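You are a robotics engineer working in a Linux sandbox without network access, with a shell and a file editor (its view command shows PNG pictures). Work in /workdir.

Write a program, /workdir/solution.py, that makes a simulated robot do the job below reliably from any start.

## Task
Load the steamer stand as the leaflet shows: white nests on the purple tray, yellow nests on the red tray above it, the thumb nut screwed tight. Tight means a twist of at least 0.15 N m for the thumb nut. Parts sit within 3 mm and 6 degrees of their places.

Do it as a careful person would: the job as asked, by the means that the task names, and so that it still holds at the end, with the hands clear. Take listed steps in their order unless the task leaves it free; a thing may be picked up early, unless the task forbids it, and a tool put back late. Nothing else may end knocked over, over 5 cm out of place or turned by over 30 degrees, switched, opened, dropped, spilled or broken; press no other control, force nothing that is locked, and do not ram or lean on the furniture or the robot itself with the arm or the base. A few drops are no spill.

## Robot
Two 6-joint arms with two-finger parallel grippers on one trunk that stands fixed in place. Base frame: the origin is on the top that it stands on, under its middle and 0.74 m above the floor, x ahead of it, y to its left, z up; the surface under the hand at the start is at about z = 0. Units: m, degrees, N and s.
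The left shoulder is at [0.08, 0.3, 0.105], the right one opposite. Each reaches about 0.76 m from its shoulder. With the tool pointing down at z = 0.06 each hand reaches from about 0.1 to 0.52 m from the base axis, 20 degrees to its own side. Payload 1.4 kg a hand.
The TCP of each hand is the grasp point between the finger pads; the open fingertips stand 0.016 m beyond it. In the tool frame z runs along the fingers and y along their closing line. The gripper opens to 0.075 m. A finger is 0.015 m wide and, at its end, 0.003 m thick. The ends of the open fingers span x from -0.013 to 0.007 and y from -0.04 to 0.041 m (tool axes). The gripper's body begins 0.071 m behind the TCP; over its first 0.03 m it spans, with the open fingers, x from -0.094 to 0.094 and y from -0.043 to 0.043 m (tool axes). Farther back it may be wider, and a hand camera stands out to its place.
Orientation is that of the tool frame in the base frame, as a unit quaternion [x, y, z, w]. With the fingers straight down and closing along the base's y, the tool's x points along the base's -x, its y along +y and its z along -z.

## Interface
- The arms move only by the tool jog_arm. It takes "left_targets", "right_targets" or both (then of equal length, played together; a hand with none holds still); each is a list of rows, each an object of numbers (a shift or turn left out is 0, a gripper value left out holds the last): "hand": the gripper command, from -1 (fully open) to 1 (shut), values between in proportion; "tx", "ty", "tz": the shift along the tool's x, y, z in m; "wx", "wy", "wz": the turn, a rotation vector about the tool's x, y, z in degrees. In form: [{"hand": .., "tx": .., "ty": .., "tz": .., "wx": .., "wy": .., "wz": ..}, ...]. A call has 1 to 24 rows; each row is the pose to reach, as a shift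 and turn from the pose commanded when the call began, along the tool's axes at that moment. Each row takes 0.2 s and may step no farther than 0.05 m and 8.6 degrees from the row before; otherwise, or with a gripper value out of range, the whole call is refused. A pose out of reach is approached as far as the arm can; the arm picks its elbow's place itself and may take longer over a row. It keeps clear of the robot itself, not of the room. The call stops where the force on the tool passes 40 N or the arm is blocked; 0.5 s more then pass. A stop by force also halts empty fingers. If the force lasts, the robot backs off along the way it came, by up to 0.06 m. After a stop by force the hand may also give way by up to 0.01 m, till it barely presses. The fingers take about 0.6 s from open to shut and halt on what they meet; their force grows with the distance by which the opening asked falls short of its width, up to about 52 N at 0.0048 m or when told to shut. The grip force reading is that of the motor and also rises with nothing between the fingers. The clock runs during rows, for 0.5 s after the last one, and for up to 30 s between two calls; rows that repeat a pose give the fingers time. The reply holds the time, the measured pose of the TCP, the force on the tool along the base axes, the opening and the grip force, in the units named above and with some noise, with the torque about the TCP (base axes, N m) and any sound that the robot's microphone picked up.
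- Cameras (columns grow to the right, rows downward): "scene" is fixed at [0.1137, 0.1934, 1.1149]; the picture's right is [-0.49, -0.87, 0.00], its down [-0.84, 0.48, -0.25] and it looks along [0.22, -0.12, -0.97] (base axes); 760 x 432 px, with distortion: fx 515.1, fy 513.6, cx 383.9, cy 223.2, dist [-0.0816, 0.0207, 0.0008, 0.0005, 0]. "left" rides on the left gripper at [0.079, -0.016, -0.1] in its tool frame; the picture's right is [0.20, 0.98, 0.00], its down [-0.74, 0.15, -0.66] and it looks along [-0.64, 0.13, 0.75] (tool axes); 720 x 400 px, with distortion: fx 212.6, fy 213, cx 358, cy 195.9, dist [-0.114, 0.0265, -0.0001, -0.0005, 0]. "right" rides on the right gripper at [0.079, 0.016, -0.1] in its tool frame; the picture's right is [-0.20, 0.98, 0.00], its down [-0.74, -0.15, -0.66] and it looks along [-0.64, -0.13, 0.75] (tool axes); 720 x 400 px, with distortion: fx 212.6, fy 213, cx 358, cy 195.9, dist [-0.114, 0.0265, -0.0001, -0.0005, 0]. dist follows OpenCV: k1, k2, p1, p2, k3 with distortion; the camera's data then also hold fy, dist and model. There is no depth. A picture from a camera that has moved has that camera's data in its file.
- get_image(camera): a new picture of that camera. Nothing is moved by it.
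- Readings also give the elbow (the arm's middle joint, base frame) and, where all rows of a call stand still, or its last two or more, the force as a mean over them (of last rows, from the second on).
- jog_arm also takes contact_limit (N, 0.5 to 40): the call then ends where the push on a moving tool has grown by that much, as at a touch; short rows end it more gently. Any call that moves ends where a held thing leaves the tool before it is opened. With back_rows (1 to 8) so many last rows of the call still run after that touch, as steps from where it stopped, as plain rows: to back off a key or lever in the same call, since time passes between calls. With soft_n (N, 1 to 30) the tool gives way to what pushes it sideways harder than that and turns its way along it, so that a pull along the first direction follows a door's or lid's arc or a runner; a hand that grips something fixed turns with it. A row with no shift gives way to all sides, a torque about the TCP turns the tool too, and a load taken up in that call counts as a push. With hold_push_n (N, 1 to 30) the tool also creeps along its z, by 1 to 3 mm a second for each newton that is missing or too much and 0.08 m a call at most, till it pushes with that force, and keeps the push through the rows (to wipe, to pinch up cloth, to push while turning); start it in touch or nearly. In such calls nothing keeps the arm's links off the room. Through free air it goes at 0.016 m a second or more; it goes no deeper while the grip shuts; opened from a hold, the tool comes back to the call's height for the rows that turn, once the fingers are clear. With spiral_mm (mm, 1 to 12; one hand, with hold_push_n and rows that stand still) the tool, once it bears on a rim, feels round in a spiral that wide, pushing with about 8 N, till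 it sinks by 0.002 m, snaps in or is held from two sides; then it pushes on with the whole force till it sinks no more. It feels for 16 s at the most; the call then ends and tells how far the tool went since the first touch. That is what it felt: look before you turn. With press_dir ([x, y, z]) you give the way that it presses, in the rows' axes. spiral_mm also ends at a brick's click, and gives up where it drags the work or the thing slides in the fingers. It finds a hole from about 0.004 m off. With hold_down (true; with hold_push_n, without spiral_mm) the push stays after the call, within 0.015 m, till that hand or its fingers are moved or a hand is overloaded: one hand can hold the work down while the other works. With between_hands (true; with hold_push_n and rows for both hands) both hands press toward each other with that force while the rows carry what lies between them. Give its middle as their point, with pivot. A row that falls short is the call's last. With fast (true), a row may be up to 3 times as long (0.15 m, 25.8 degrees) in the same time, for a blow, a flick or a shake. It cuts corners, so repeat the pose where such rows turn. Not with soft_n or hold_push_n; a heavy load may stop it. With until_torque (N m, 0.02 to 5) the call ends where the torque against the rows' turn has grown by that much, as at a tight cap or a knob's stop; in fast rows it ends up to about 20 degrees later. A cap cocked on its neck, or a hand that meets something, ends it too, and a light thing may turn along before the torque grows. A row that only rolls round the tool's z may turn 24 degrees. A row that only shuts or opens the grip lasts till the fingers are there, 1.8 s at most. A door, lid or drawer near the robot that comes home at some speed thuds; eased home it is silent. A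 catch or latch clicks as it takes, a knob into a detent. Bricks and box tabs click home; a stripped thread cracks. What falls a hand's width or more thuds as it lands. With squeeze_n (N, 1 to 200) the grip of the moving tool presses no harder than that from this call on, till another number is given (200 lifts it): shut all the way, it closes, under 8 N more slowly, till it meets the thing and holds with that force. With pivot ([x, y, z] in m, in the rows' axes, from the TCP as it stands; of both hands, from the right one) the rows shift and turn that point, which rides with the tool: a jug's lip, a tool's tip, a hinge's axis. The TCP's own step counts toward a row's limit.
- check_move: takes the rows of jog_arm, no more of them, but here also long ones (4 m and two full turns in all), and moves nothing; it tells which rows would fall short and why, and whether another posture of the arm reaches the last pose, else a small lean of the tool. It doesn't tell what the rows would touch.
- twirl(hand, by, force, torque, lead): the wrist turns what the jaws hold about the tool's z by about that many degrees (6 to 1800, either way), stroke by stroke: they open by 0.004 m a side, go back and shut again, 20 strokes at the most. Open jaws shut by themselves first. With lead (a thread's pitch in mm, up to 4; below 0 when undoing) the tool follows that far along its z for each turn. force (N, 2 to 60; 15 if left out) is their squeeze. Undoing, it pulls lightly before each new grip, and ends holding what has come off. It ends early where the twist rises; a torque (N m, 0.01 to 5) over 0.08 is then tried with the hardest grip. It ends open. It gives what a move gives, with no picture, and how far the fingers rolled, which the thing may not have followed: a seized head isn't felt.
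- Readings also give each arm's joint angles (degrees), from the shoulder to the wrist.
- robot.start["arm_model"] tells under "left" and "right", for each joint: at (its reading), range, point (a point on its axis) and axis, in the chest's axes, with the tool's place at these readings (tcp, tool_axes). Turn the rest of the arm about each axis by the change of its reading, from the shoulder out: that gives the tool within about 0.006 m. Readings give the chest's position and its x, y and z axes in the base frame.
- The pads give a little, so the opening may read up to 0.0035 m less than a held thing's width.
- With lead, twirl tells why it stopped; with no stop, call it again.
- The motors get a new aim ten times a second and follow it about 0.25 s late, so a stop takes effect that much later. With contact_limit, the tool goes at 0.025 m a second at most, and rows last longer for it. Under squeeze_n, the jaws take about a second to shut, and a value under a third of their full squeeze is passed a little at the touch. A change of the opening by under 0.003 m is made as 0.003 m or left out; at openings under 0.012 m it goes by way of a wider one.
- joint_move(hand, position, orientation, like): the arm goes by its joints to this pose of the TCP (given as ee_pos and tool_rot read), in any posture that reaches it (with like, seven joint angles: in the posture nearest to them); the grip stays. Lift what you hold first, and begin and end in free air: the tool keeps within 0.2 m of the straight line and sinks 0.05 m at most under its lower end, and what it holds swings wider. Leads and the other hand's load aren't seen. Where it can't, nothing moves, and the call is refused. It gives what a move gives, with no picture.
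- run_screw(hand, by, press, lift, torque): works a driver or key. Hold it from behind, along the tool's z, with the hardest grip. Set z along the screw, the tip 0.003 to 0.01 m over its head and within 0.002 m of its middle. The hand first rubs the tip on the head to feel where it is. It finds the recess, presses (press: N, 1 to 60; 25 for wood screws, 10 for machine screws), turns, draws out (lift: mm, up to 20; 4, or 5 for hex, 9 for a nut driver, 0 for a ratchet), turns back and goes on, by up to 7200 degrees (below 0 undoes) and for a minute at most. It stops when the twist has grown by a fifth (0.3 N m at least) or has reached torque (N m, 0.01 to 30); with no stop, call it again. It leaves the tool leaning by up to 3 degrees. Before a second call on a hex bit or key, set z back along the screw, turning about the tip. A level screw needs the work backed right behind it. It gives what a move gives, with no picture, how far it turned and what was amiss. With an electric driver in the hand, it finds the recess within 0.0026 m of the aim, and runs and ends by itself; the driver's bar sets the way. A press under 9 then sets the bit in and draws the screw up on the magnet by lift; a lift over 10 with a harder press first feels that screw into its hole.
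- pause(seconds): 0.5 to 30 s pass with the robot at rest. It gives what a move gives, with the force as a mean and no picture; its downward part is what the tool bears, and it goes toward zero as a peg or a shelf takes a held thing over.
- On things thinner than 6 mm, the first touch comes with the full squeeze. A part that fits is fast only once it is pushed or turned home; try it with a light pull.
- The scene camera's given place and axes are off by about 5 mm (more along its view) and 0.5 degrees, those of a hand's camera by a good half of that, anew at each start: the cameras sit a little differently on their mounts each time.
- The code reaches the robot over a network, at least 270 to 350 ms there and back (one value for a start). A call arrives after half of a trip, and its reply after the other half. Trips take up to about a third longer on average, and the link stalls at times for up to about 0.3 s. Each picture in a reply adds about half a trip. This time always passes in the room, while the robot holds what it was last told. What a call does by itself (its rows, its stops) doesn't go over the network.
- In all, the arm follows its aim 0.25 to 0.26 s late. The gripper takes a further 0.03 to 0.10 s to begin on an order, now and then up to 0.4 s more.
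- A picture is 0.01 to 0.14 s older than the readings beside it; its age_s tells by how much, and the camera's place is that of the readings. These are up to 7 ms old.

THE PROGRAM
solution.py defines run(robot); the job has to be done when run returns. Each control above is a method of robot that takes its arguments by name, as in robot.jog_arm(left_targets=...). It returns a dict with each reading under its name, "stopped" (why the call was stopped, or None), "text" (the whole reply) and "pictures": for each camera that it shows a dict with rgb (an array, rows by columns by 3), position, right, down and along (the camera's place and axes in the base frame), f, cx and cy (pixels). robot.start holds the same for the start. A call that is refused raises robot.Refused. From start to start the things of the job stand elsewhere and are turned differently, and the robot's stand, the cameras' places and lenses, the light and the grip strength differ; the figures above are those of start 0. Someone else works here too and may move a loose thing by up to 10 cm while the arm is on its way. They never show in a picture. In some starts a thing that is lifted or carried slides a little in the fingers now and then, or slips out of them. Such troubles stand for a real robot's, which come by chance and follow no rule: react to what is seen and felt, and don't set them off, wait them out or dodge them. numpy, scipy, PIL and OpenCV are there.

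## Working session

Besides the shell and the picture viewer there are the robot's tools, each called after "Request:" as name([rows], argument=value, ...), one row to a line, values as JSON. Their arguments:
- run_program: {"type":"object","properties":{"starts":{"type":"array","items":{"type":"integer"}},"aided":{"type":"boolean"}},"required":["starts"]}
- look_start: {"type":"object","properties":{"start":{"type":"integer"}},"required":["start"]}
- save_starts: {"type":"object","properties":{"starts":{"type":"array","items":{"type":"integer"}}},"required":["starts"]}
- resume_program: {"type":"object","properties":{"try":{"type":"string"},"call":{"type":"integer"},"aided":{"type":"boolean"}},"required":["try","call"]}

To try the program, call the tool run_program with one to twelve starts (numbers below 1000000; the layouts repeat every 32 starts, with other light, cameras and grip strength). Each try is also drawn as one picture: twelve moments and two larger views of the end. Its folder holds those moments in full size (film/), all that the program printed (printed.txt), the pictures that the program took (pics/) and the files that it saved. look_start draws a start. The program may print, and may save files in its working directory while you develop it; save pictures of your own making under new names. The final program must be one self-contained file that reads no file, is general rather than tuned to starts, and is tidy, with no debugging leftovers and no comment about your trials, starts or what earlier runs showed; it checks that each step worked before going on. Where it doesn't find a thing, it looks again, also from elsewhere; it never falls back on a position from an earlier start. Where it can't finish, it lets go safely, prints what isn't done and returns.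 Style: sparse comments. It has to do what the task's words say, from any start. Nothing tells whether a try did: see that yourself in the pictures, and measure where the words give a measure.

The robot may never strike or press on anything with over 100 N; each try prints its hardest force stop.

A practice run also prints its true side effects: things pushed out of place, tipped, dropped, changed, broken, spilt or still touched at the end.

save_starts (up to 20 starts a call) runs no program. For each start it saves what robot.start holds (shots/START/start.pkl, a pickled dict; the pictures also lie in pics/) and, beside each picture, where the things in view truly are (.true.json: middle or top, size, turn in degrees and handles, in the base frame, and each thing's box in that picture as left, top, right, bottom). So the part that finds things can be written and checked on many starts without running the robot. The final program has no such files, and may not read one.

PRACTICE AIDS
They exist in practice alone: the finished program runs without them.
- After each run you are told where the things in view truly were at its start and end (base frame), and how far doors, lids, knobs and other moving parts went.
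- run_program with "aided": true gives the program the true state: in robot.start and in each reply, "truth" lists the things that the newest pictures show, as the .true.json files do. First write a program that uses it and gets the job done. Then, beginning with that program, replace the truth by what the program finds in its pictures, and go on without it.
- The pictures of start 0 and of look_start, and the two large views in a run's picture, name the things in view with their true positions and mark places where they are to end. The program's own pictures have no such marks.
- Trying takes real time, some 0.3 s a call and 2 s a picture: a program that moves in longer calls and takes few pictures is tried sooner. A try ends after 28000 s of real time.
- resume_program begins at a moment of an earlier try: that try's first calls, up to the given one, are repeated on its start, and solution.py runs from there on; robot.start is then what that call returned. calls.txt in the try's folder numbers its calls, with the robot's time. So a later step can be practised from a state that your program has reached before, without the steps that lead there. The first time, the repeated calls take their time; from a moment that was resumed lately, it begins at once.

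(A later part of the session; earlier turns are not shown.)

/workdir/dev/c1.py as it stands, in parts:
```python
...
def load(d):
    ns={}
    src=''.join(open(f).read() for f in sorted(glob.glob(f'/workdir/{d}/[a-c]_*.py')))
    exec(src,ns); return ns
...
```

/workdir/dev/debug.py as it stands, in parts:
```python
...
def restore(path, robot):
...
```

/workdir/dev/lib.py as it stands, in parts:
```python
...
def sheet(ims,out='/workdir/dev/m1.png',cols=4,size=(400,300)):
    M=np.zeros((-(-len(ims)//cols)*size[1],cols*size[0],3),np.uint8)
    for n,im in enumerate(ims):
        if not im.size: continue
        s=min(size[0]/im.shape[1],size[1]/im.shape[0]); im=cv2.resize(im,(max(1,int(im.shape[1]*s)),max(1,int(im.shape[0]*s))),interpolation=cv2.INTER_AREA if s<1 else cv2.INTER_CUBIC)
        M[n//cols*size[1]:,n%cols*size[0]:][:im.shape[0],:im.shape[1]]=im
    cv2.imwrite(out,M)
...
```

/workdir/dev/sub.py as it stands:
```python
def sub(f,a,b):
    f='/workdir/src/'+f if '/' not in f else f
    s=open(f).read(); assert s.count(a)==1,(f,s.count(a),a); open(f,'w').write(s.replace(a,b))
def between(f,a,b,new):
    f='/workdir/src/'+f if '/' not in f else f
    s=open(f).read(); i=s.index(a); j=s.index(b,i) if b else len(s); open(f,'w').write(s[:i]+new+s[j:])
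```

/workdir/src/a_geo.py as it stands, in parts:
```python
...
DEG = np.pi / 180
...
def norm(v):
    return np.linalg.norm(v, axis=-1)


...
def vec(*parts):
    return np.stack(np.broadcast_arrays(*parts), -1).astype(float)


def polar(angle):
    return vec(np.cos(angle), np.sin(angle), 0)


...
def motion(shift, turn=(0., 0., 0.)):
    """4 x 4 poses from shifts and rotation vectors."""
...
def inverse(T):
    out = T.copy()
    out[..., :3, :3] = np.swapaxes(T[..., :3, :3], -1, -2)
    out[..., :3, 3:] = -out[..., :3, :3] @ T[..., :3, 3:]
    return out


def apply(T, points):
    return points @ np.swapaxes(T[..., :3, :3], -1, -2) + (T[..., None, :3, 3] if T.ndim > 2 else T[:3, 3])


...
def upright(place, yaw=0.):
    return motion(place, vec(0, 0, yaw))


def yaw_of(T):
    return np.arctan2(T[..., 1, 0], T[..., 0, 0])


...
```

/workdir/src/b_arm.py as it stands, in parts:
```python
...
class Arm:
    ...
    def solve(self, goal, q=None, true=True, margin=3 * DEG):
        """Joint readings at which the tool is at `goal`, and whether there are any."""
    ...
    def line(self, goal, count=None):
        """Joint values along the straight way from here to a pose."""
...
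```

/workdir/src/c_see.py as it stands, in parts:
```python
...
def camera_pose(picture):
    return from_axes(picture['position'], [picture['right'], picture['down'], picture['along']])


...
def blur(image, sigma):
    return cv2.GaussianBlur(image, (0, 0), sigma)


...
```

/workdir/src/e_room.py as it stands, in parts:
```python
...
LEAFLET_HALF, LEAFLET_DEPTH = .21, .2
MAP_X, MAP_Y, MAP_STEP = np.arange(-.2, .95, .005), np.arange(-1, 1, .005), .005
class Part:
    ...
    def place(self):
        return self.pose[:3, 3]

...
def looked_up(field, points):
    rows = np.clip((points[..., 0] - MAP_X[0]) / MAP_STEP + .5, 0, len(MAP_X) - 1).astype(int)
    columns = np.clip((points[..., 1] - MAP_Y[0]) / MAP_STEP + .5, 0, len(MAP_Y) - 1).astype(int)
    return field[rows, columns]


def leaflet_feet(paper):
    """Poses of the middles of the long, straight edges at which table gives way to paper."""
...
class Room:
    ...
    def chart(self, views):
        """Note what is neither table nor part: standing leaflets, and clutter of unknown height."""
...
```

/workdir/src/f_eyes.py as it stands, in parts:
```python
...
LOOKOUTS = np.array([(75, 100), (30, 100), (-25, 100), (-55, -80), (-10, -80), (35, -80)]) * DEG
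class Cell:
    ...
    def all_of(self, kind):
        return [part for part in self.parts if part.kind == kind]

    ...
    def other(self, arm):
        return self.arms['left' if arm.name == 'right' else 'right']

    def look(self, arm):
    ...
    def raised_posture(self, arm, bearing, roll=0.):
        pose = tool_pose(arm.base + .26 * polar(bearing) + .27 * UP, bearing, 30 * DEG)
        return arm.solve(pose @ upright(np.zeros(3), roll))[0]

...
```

View /workdir/runs/036_start434/film.png

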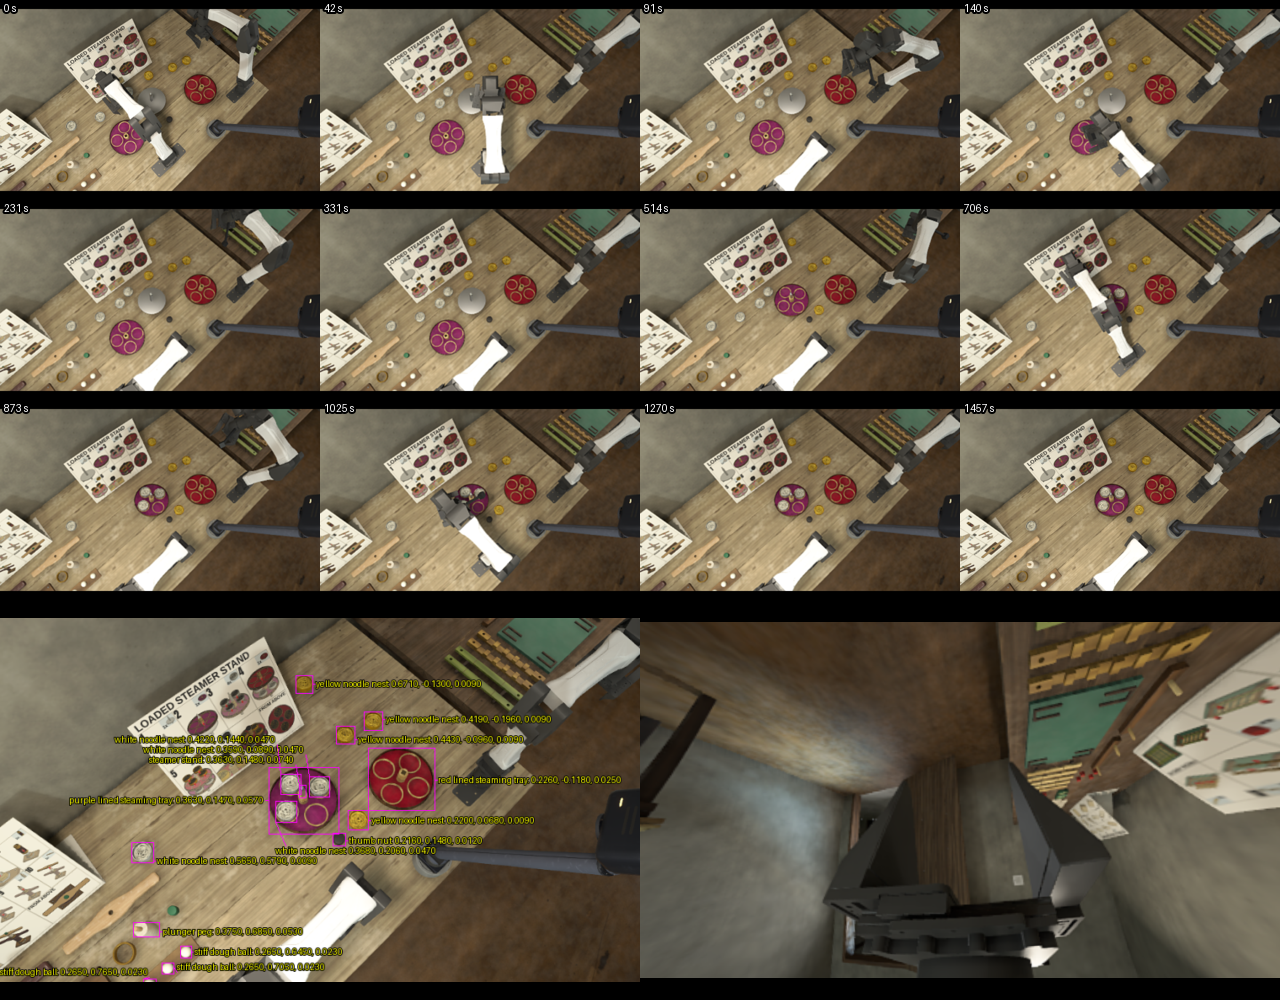

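```bash
cd /workdir && cat > dev/c9.py <<'E'
exec(open('/workdir/dev/lib.py').read())
import re
def round_views(d):
    st,L=pickle.load(open(d+'/log.pkl','rb'))
    job=restore(d+'/state_00.pkl',None)
    N=open(d+'/notes.txt').read()
    n=int(re.findall(r'CHECKPOINT 00 after call (\d+)',N)[0])
    n0=max(int(x) for x in re.findall(r'#(\d+) misses',N) if int(x)<=n)
    job=restore(d+'/state_00.pkl',None)
    pics=[(i,k,r) for i,(name,k,r) in enumerate(L[:n0]) if name=='get_image']
    views=[]
    for i,k,r in pics[-14:]:
        p=dict(r['pictures'][k['camera']]); arm=job.arms[k['camera']]
        q=arm.solve(camera_pose(p)@inverse(arm.mount),None,False,-DEG)[0]
        if min(np.abs(q-job.raised_posture(arm,*lo)).max() for lo in arm.side*LOOKOUTS)>6*DEG: continue
        p['rgb']=cv2.imdecode(p['rgb'],1); arm.q=q
        o=job.other(arm); o.q=job.raised_posture(o,o.side*95*DEG)
        class R:
            def get_image(s,camera): return {'pictures':{camera:p}}
        job.robot=R(); views.append(job.look(arm))
    T={}
    for r in [st]+[x[2] for x in L[:n0]]:
        for t in r.get('truth') or []: T.setdefault(t['name'],t)
    return job,views,T
if __name__=='__main__':
  out={}
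  for d in sorted(glob.glob('/workdir/runs/03[016]_*')+glob.glob('/workdir/runs/02[79]_*')):
    job,views,T=round_views(d)
    grabbed=[]
    keep=fused
    def fused(*a,**k):
        r=keep(*a,**k); grabbed.append(r); return r
    job.room.chart(views); fused=keep
    odd,paper,valid=grabbed[0]
    off=job.all_of('stand')[0].place[:2]-T['steamer stand']['centre'][:2]
    out[d[-12:]]=(paper.astype(np.float16),valid,T,off)
    print(d[-12:],len(views),off*1000,flush=True)
  pickle.dump(out,open('/workdir/dev/papers.pkl','wb'))
E
time python dev/c9.py | tail -8
cat > dev/c10.py <<'E'
exec(open('/workdir/dev/lib.py').read())
P=pickle.load(open('/workdir/dev/papers.pkl','rb'))
ims=[]
for k in ['036_start434','036_start433','030_start260','030_start226','036_start428','036_start446','036_start422','031_start309']:
    paper,valid,T,off=P[k]
    im=np.dstack([paper*255]*3).astype(np.uint8); im[~valid]=(90,0,0)
    im=cv2.resize(im,None,fx=2,fy=2)
    for p in leaflet_feet(paper.astype(np.float32)*valid):
        e=apply(p,np.array([[0,-.21,0],[0,.21,0]])); cv2.line(im,*[(int((y-MAP_Y[0])*400),int((x-MAP_X[0])*400)) for x,y,_ in e],(0,0,255),1)
    ims.append(cv2.rotate(im[160:],cv2.ROTATE_180))
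sheet(ims,cols=2,size=(800,300))
E
python dev/c10.py
```

```text
036_start428 12 [1.89 2.61]
036_start431 12 [ 3.63 -1.31]
036_start433 12 [-13.28   4.5 ]
036_start434 12 [-2.68  5.14]
036_start436 12 [-3.34 -5.13]
036_start439 12 [0.63 6.45]
036_start444 12 [-7.94 -1.34]
036_start446 12 [ 2.66 -5.83]
real	1m22.385s
user	1m21.346s
sys	0m1.005s
```

View /workdir/dev/m1.png

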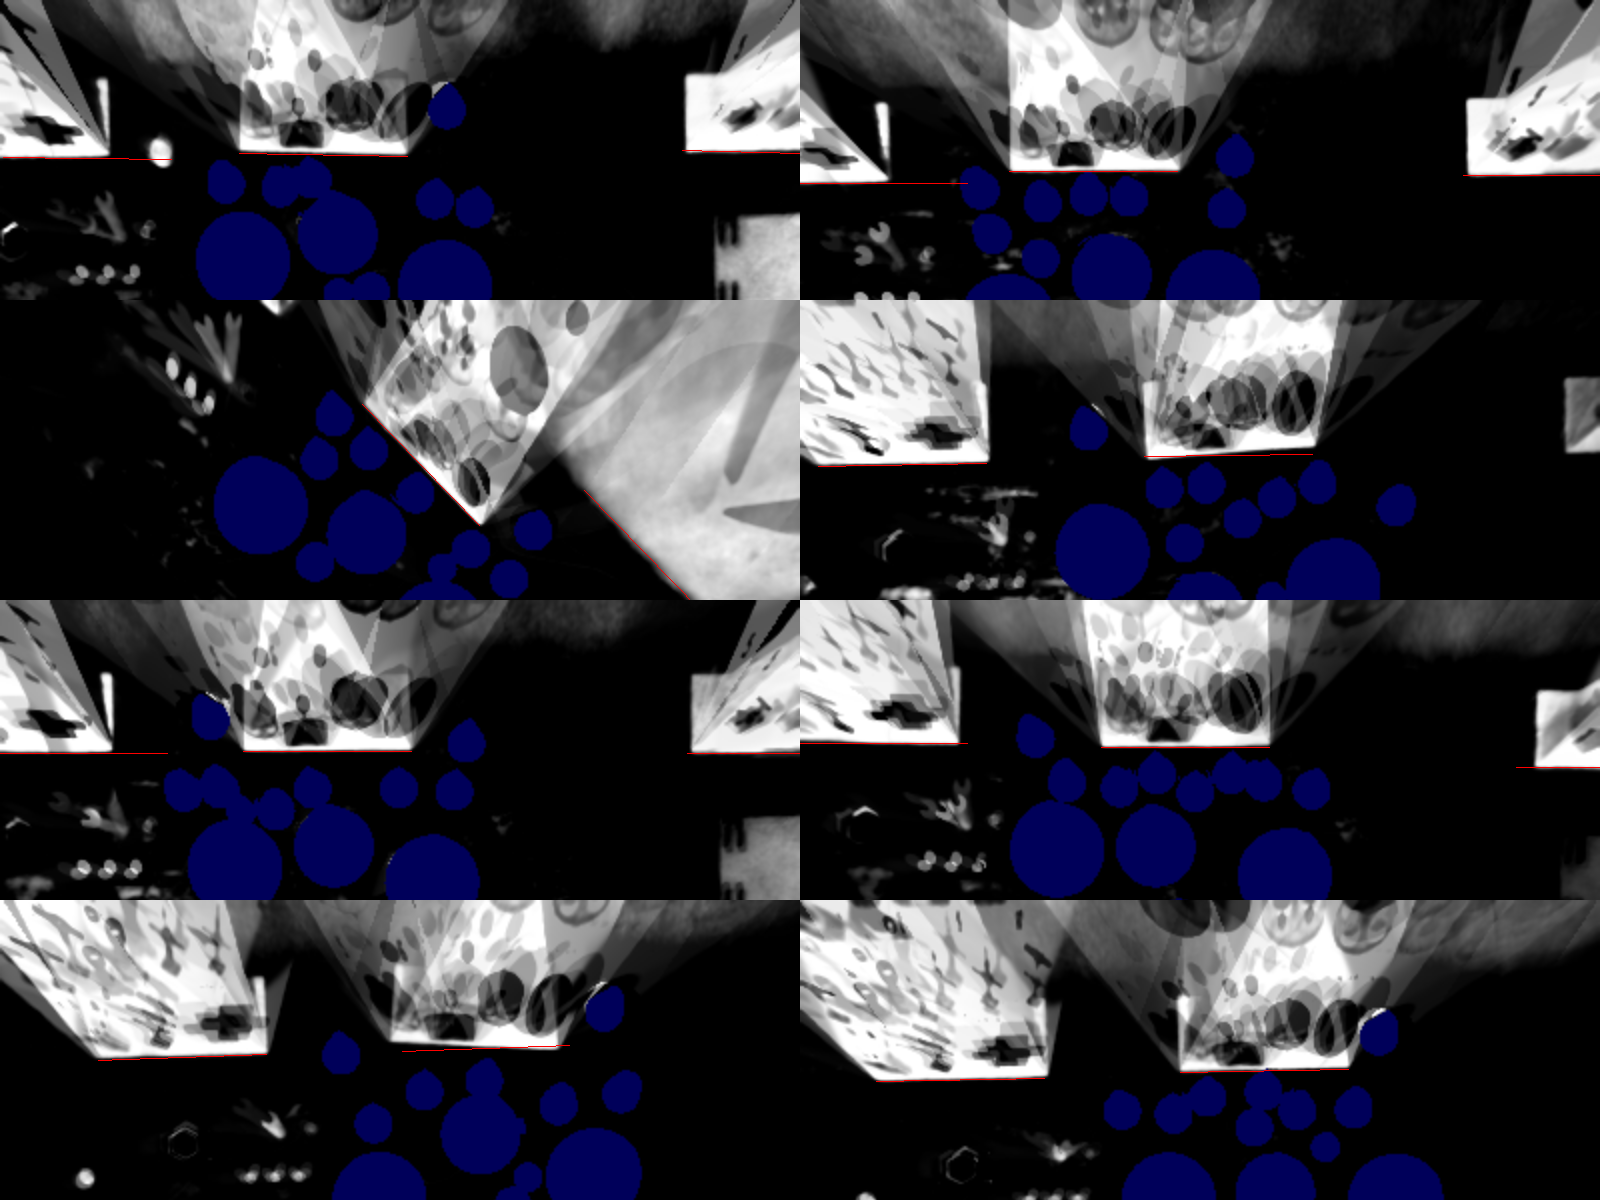

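```bash
cd /workdir && python - <<'E'
exec(open('/workdir/dev/sub.py').read())
between('e_room.py','def leaflet_feet(paper):','class Room:','''def leaflet_feet(paper):
    """Poses of the middles of the long, straight edges at which table gives way to paper."""
    yaws, depths, sides = np.arange(-60, 60) * DEG, np.arange(.3, .75, MAP_STEP), np.arange(-1.25, 1.25, MAP_STEP)

    def steps(yaw):
        cells = apply(upright(np.zeros(3), yaw), vec(depths[:, None], sides, 0))
        # What runs off the map is taken to go on, at half weight.
        turned = looked_up(paper, cells) * np.where(np.abs(cells[..., 1]) > MAP_Y[-1], .5, 1)
        strips = cv2.blur(turned, (int(2 * LEAFLET_HALF / MAP_STEP), 3), borderType=cv2.BORDER_CONSTANT)
        return strips[4:] - strips[:-4]

    score, feet = np.array([steps(yaw) for yaw in yaws]), []
    while score.max() > .35:
        k, i, j = np.unravel_index(score.argmax(), score.shape)
        feet.append(upright(np.zeros(3), yaws[k]) @ motion([depths[i + 2], sides[j], 0]))
        score[..., np.abs(sides - sides[j]) < 2 * LEAFLET_HALF] = 0
        score[np.abs(yaws - yaw_of(feet[0])) > 9 * DEG] = 0
    return feet


''')
E
cat > dev/c11.py <<'E'
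exec(open('/workdir/dev/lib.py').read())
P=pickle.load(open('/workdir/dev/papers.pkl','rb'))
for k,(paper,valid,T,off) in P.items():
    t0=time.time(); F=leaflet_feet(paper.astype(np.float32)*valid); out=[]
    peg=T.get('plunger peg') or T.get('plunger cap'); 
    L=[]
    if 'steamer leaflet' in T: L.append((np.array(T['steamer leaflet']['centre'][:2]),T['steamer leaflet']['yaw']+90))
    if 'plunger peg' in T and int(k.split('start')[1])%32!=4: L.append((np.array(T['plunger peg']['centre'][:2])+[.289,.235],0))
    for c,y in L:
        foot=c-.097*polar(y*DEG)[:2]+off
        f=min(F,key=lambda f:norm(f[:2,3]-foot))
        out.append('%s %3.0f'%((apply(inverse(f),np.r_[foot,0])[:2]*1000).round(),yaw_of(f)/DEG-y)); F=[g for g in F if g is not f]
    print(k,' | '.join(out),'  others',[((f[:2,3]*1000).round().tolist(),round(yaw_of(f)/DEG)) for f in F],'%.1fs'%(time.time()-t0))
E
python dev/c11.py; python dev/c10.py
```

```text
027_start192 [-2. -2.]   0 | [-13.  -2.]  -1   others [([535.0, -995.0], 0)] 0.2s
027_start193 [-0. -3.]  -1 | [-15.  -7.]   0   others [([485.0, -1085.0], 0)] 0.2s
027_start195 [-2. -9.]   1 | [  5. -10.]   0   others [([578.0, -1030.0], 1)] 0.2s
027_start199 [-1. -5.]   2 | [ 10. -10.]   0   others [([570.0, -925.0], 0)] 0.2s
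027_start200 [-5.  2.]   0 | [-20. -11.]  -2   others [] 0.2s
027_start201 [-0. -2.]  -1 | [-16.  -3.]  -1   others [] 0.2s
027_start203 [ -3. -10.]   1 | [ 7. -9.]   0   others [([560.0, -1025.0], 0)] 0.2s
027_start204 [-1. -4.]   1 | [ 2. -4.]   0   others [([573.0, -936.0], 2)] 0.2s
027_start207 [-3. -5.]   0 | [-14.  -2.]  -1   others [([545.0, -1040.0], 0)] 0.2s
027_start210 [-1. -4.]   2 | [10. -9.]   0   others [([573.0, -926.0], 2)] 0.2s
027_start212 [-3. -0.]  -1 | [-20.  -3.]  -2   others [([527.0, -1049.0], -1)] 0.2s
027_start223 [-1. -1.]   1 | [ 3. -3.]   0   others [([546.0, -936.0], 1)] 0.2s
029_start226 [ -2. -51.]   2 | [ 31. -70.]   1   others [] 0.2s
029_start233 [-0.  2.]  -1 | [-16.  -4.]  -1   others [] 0.2s
029_start237 [-2.  3.]  -1 | [-22.  -5.]  -2   others [] 0.2s
029_start240 [-0.  4.]  -1 | [-24.  -6.]  -2   others [] 0.2s
029_start241 [-3. -7.]   1 | [10. -4.]   1   others [([511.0, -878.0], 2)] 0.2s
029_start245 [ -0. -11.]   2 | [ 21. -22.]   1   others [] 0.2s
029_start246 [ -1. -10.]   1 | [ 23. -19.]   0   others [([582.0, -920.0], 2)] 0.2s
029_start248 [-2. 12.]  -2 | [-31.   6.]  -2   others [([505.0, -1140.0], 0)] 0.2s
029_start250 [-1. -8.]   0 | [ 3. -7.]   0   others [([563.0, -1030.0], 1)] 0.2s
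029_start251 [-1.  2.]   1 | [ -6. -10.]  -1   others [([505.0, -1125.0], 0)] 0.2s
029_start253 [ 0. -0.]  -1 | [-16.  -0.]  -1   others [([535.0, -1050.0], 0)] 0.2s
029_start254 [-1.  4.]  -2 | [-20.   4.]  -2   others [([527.0, -1044.0], -1)] 0.2s
030_start226 [ -4. -11.]   2 | [ 18. -21.]   1   others [] 0.2s
030_start245 [ -2. -12.]   1 | [ 21. -22.]   1   others [] 0.2s
030_start258 [ -6. -13.]   1 | [ 18. -18.]   1   others [([570.0, -1110.0], 0)] 0.2s
030_start260 [ 0. -5.]  -1   others [([322.0, -607.0], -46)] 0.2s
030_start263 [-0. -4.]   2 | [12. -9.]   1   others [([573.0, -926.0], 2)] 0.2s
030_start266 [-3. -6.]   0 | [ -4. -11.]   0   others [] 0.2s
030_start269 [2. 3.]  -1 | [-19.  -5.]  -1   others [] 0.2s
030_start272 [-4.  5.]  -1 | [-22.  -5.]  -1   others [] 0.2s
030_start275 [-0. -2.]   0 | [-4. -6.]   0   others [([545.0, -1035.0], 0)] 0.2s
030_start277 [ -2. -11.]   1 | [ 21. -22.]   1   others [] 0.2s
030_start281 [20. 59.]   1 | [34. 57.]   0   others [([565.0, -925.0], 0)] 0.2s
030_start287 [-0. -3.]   0 | [-3. -5.]   0   others [([550.0, -935.0], 0)] 0.2s
031_start288 [-3. -0.]  -1 | [-12.  -1.]   0   others [([535.0, -995.0], 0)] 0.2s
031_start290 [ -7. -10.]   2 | [ 12. -16.]   2   others [([570.0, -1115.0], 0)] 0.2s
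031_start291 [-3. -5.]   2 | [  2. -10.]   0   others [([573.0, -1030.0], 1)] 0.2s
031_start293 [ -2. -10.]   1 | [ 11. -10.]   1   others [] 0.2s
031_start299 [-1. -9.]   1 | [14. -9.]   1   others [([560.0, -1025.0], 0)] 0.2s
031_start302 [-4.  2.]  -1 | [-21.  -4.]  -2   others [] 0.2s
031_start307 [-3. -5.]   1 | [-2. -3.]   0   others [([547.0, -1035.0], -1)] 0.2s
031_start309 [ -1. -12.]   1 | [ 22. -22.]   1   others [] 0.2s
031_start313 [-1. -9.]   1 | [ 11. -11.]   0   others [([566.0, -925.0], 1)] 0.2s
031_start315 [-1.  1.]   1 | [ -4. -10.]   0   others [([505.0, -1125.0], 0)] 0.2s
031_start317 [-0.  2.]  -1 | [-17.  -3.]  -1   others [([531.0, -1089.0], -1)] 0.2s
031_start341 [ -3. -12.]   1 | [ 20. -18.]   1   others [] 0.2s
036_start417 [-1.  0.]  -1 | [-14.  -5.]  -1   others [([480.0, -1080.0], 0)] 0.2s
036_start422 [ -1. -10.]   2 | [ 20. -18.]   2   others [] 0.2s
036_start424 [-5.  2.]  -1 | [-20. -12.]  -2   others [] 0.2s
036_start425 [-5.  2.]   0 | [-17.  -4.]   0   others [] 0.2s
036_start428 [-2. -2.]   0 | [ 3. -8.]  -1   others [([568.0, -941.0], 2)] 0.2s
036_start431 [-3. -4.]   0 | [-14.  -6.]  -1   others [([550.0, -1040.0], 0)] 0.2s
036_start433 [ -2. -12.]   1 | [ 14. -16.]   0   others [([511.0, -883.0], 2)] 0.2s
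036_start434 [ 0. -6.]   1 | [  9. -15.]   0   others [([571.0, -925.0], 1)] 0.2s
036_start436 [-3.  1.]  -1 | [-21.  -0.]  -1   others [([537.0, -1050.0], -1)] 0.2s
036_start439 [ -4. -11.]   2 | [  8. -14.]   0   others [] 0.2s
036_start444 [-5. -3.]   0 | [-10.  -7.]  -1   others [] 0.2s
036_start446 [1. 4.]  -2 | [-24.  -1.]  -2   others [([527.0, -1049.0], -1)] 0.2s
```

View /workdir/dev/m1.png

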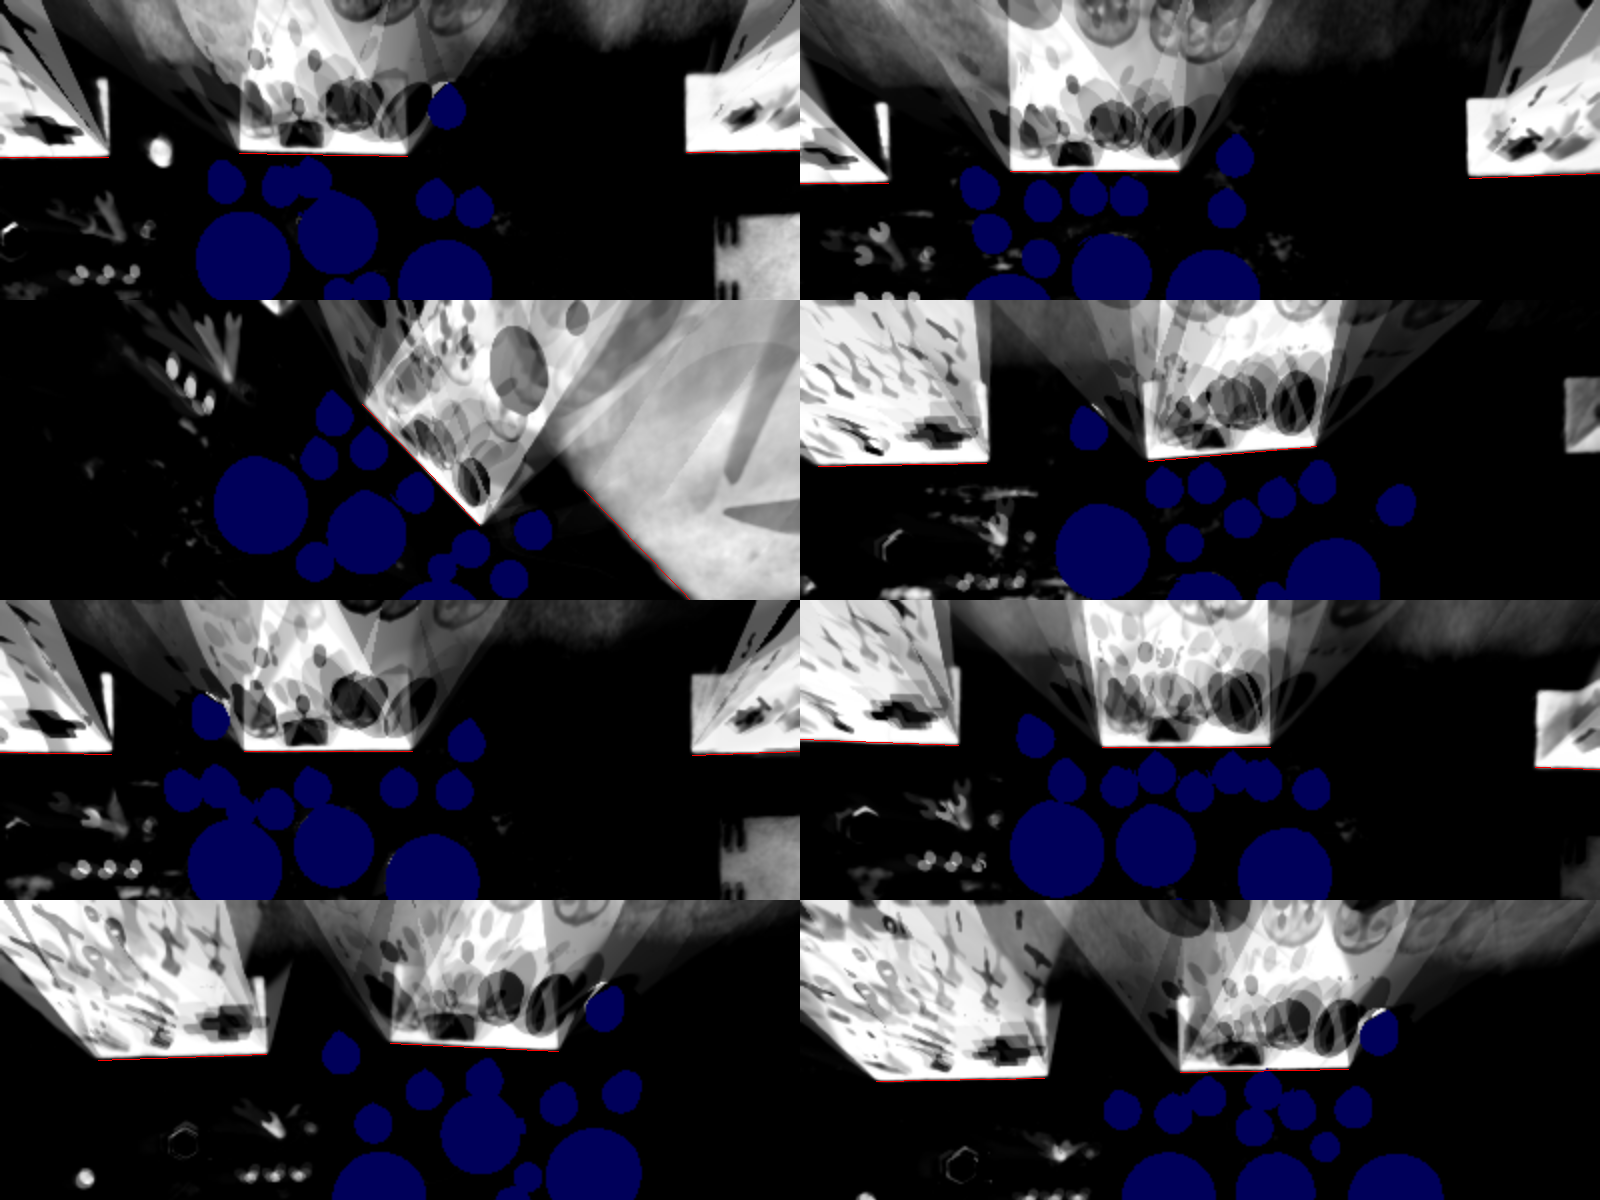

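```bash
cd /workdir && ls && cp -r src src_037 && wc -l src/* && cat src/j_job.py
```

```text
dev
pics
runs
shots
solution.py
src
src_020
src_021
src_026
src_027
src_030
src_031
src_035
start0
   163 src/a_geo.py
   296 src/b_arm.py
   365 src/c_see.py
    86 src/d_map.py
   215 src/e_room.py
   312 src/f_eyes.py
   207 src/g_plan.py
   324 src/h_hands.py
   112 src/i_nut.py
   187 src/j_job.py
  2267 total


# ---------------------------------------------------------------- the job

ORDER = ('purple', 'white', 'red', 'yellow', 'nut')


class Job(Screwer):
    """The steps in the leaflet's order, each tried again when it goes wrong."""

    def __init__(self, robot):
        super().__init__(robot)
        self.ready = self.tight = self.checked = False
        self.calibrations = 0

    def left_to_do(self):
        return [kind for kind in ORDER if sum(part.kind == kind for part in self.stack) < WANTED[kind]]

    def still_holds(self, arm):
        part = arm.load
        if part is not None and arm.width < GRIPS[part.kind][1] - .005:
            print(f'the {NAMES[part.kind]} has slipped out of the hand')
            self.lose(part)
            arm.load = None
        return arm.load is not None

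    def back_off(self, arm):
        """After a trouble, draw the hand up from whatever it is near."""
        if arm.adrift:
            arm.call('pause', seconds=1.)
            arm.aim = arm.q.copy()
        self.update()
        holds, here = self.still_holds(arm), arm.tool()
        rise = .04 * (here[2, 3] < .19 and self.room.clearance(arm, arm.q[None])[0] < .02)
        if holds and arm.load.is_tray and norm((here[:3, 3] - self.top().place)[:2]) < .03:
            rise = STUD_Z + .012 - arm.load.place[2]
        if not holds and arm.width < WIDE_OPEN - .02:
            arm.grip(arm.width + .012)
        if arm.own_gap(arm.q, arm.hand()) < .02:
            out = polar(heading_of(here))
            out *= np.sign(out @ (here[:3, 3] - arm.base))
            arm.send(arm.line(motion(.025 * out + .02 * UP) @ here, 6)[1:] + arm.aim - arm.q)
        if arm.adrift:
            arm.find_aim()
        if rise > .003:
            try:
                arm.glide(raised(arm.tool(), rise), .04, free=False)
            except OutOfReach:
                arm.glide_shoulder(arm.lowered(arm.q, np.zeros(3), here[2, 3] + rise)[1])

    def recover(self):
        """Get both hands empty and clear, and see how things stand."""
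        for arm in self.arms.values():
            self.back_off(arm)
        for arm in self.arms.values():
            self.put_aside(arm)
        self.take_stock()

    def put_aside(self, arm):
        part = arm.load
        if part is None:
            return
        self.find_hold(arm, self.look(arm))
        seats, grips = self.table_seats(part, part.home), upright(np.zeros(3), TURNS) @ inverse(part.held)
        if part.kind in RIMS:
            seats += [Seat(None, seat.pose @ resting(part.kind, part.pose)) for seat in seats]
        for seat in seats:
            if np.isfinite(self.place_costs(arm, part.kind, seat, grips).min()):
                return self.set_down(arm, seat)
        raise Trouble(f'there is no place to put the {NAMES[part.kind]} down')

    def get_ready(self):
        """Find the parts and calibrate both arms on the trays, which must stay put meanwhile."""
        self.survey.clear()
        self.parts.clear()
        self.search(LARGE)
        for arm in self.arms.values():
            self.calibrate(arm)
        self.take_stock()
        note('misses', len(self.survey.marks), (self.survey.misses() * 1000).round(1))  #D
        self.calibrations += 1
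        faults = len(self.survey.marks) - len(LARGE) + (self.survey.misses() > .005).sum()
        if faults > self.calibrations // 3:
            raise Moved('something has moved while the arms were calibrated')
        self.ready = True

    def next_move(self, kind):
        for part in self.parts:
            if part.lean:
                print(f'the {NAMES[part.kind]} has tipped over; turning it upright')
                return self.righting(part)
        return kind in ('purple', 'red') and self.make_room() or self.plan(kind)

    def choose(self, kind):
        self.search(['stand', kind])
        for part in self.parts:
            if part.stray and part.kind in RESTS and part.place[2] < DISC_Z:
                self.examine(part)
        for _ in range(4):
            arm, part, grip, seat = self.next_move(kind)
            if seat.base and part.is_tray:
                self.study_stand(arm)
                if self.left_to_do()[0] != kind:
                    raise Trouble('a nest is out of its ring')
                arm, part, grip, seat = self.plan(kind)
            try:
                part.home = part.place * [1, 1, 0]
                self.pick(arm, part, grip)
                return arm, seat
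            except (Moved, OutOfReach):
                if arm.load is not None:
                    raise
                self.back_off(arm)
        raise Trouble(f'the {NAMES[kind]} keeps moving')

    def carry(self):
        """Bring the next part to its seat, or to where the other hand can take it."""
        arm, seat = self.choose(self.left_to_do()[0])
        if seat.base is None:
            self.set_down(arm, seat)
        elif arm.load.is_tray:
            self.seat_tray(arm, seat)
        else:
            put = self.seat_nut if arm.load.kind == 'nut' else self.seat_nest
            try:
                put(arm, seat)
            except Moved:
                self.back_off(arm)
                if arm.load is not None:
                    put(arm, seat)

    def check(self):
        """Look over the finished stand once more, and take the hands away."""
        self.study_stand(min(self.arms.values(), key=lambda arm: norm(arm.tool()[:3, 3] - self.top().place)))
        for arm in self.arms.values():
            self.park(arm)
        self.checked = not self.left_to_do()

    def work(self):
        troubles = 0
        for _ in range(70):
            try:
                if troubles:
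                    self.recover()
                elif not self.ready:
                    self.rise()
                if not self.ready:
                    self.get_ready()
                elif self.left_to_do():
                    self.carry()
                elif not self.tight:
                    self.tighten()
                else:
                    self.check()
                troubles = 0
                self.mishaps.clear()
                checkpoint(self, '%02d' % (len(self.stack) + self.tight))  #D
            except FAULTS as trouble:
                print(trouble)
                note('TROUBLE', trouble, traceback.format_exc().splitlines()[-7:-2:2])  #D
                troubles += 1
                self.mishaps += [(arm, arm.q) for arm in self.arms.values()] * (not isinstance(trouble, Moved))
            if self.checked or troubles == 8:
                return

    def give_up(self):
        """Put down what is held and take the hands away, as far as that can be done."""
        for arm in self.arms.values():
            for step in (self.back_off, self.put_aside, self.park):
                try:
                    step(arm)
                except FAULTS as trouble:
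                    print(trouble)
        undone = [f'the {NAMES[kind]} is not in place' for kind in self.left_to_do()]
        undone += ['the thumb nut is not tight'] * (not self.tight)
        print('Not done: ' + ('; '.join(undone) or 'the last look at the stand'))


def run(robot):
    job = Job(robot)
    try:
        job.work()
    finally:
        if job.checked:
            print('The stand is loaded and the thumb nut is tight.')
        else:
            job.give_up()
```

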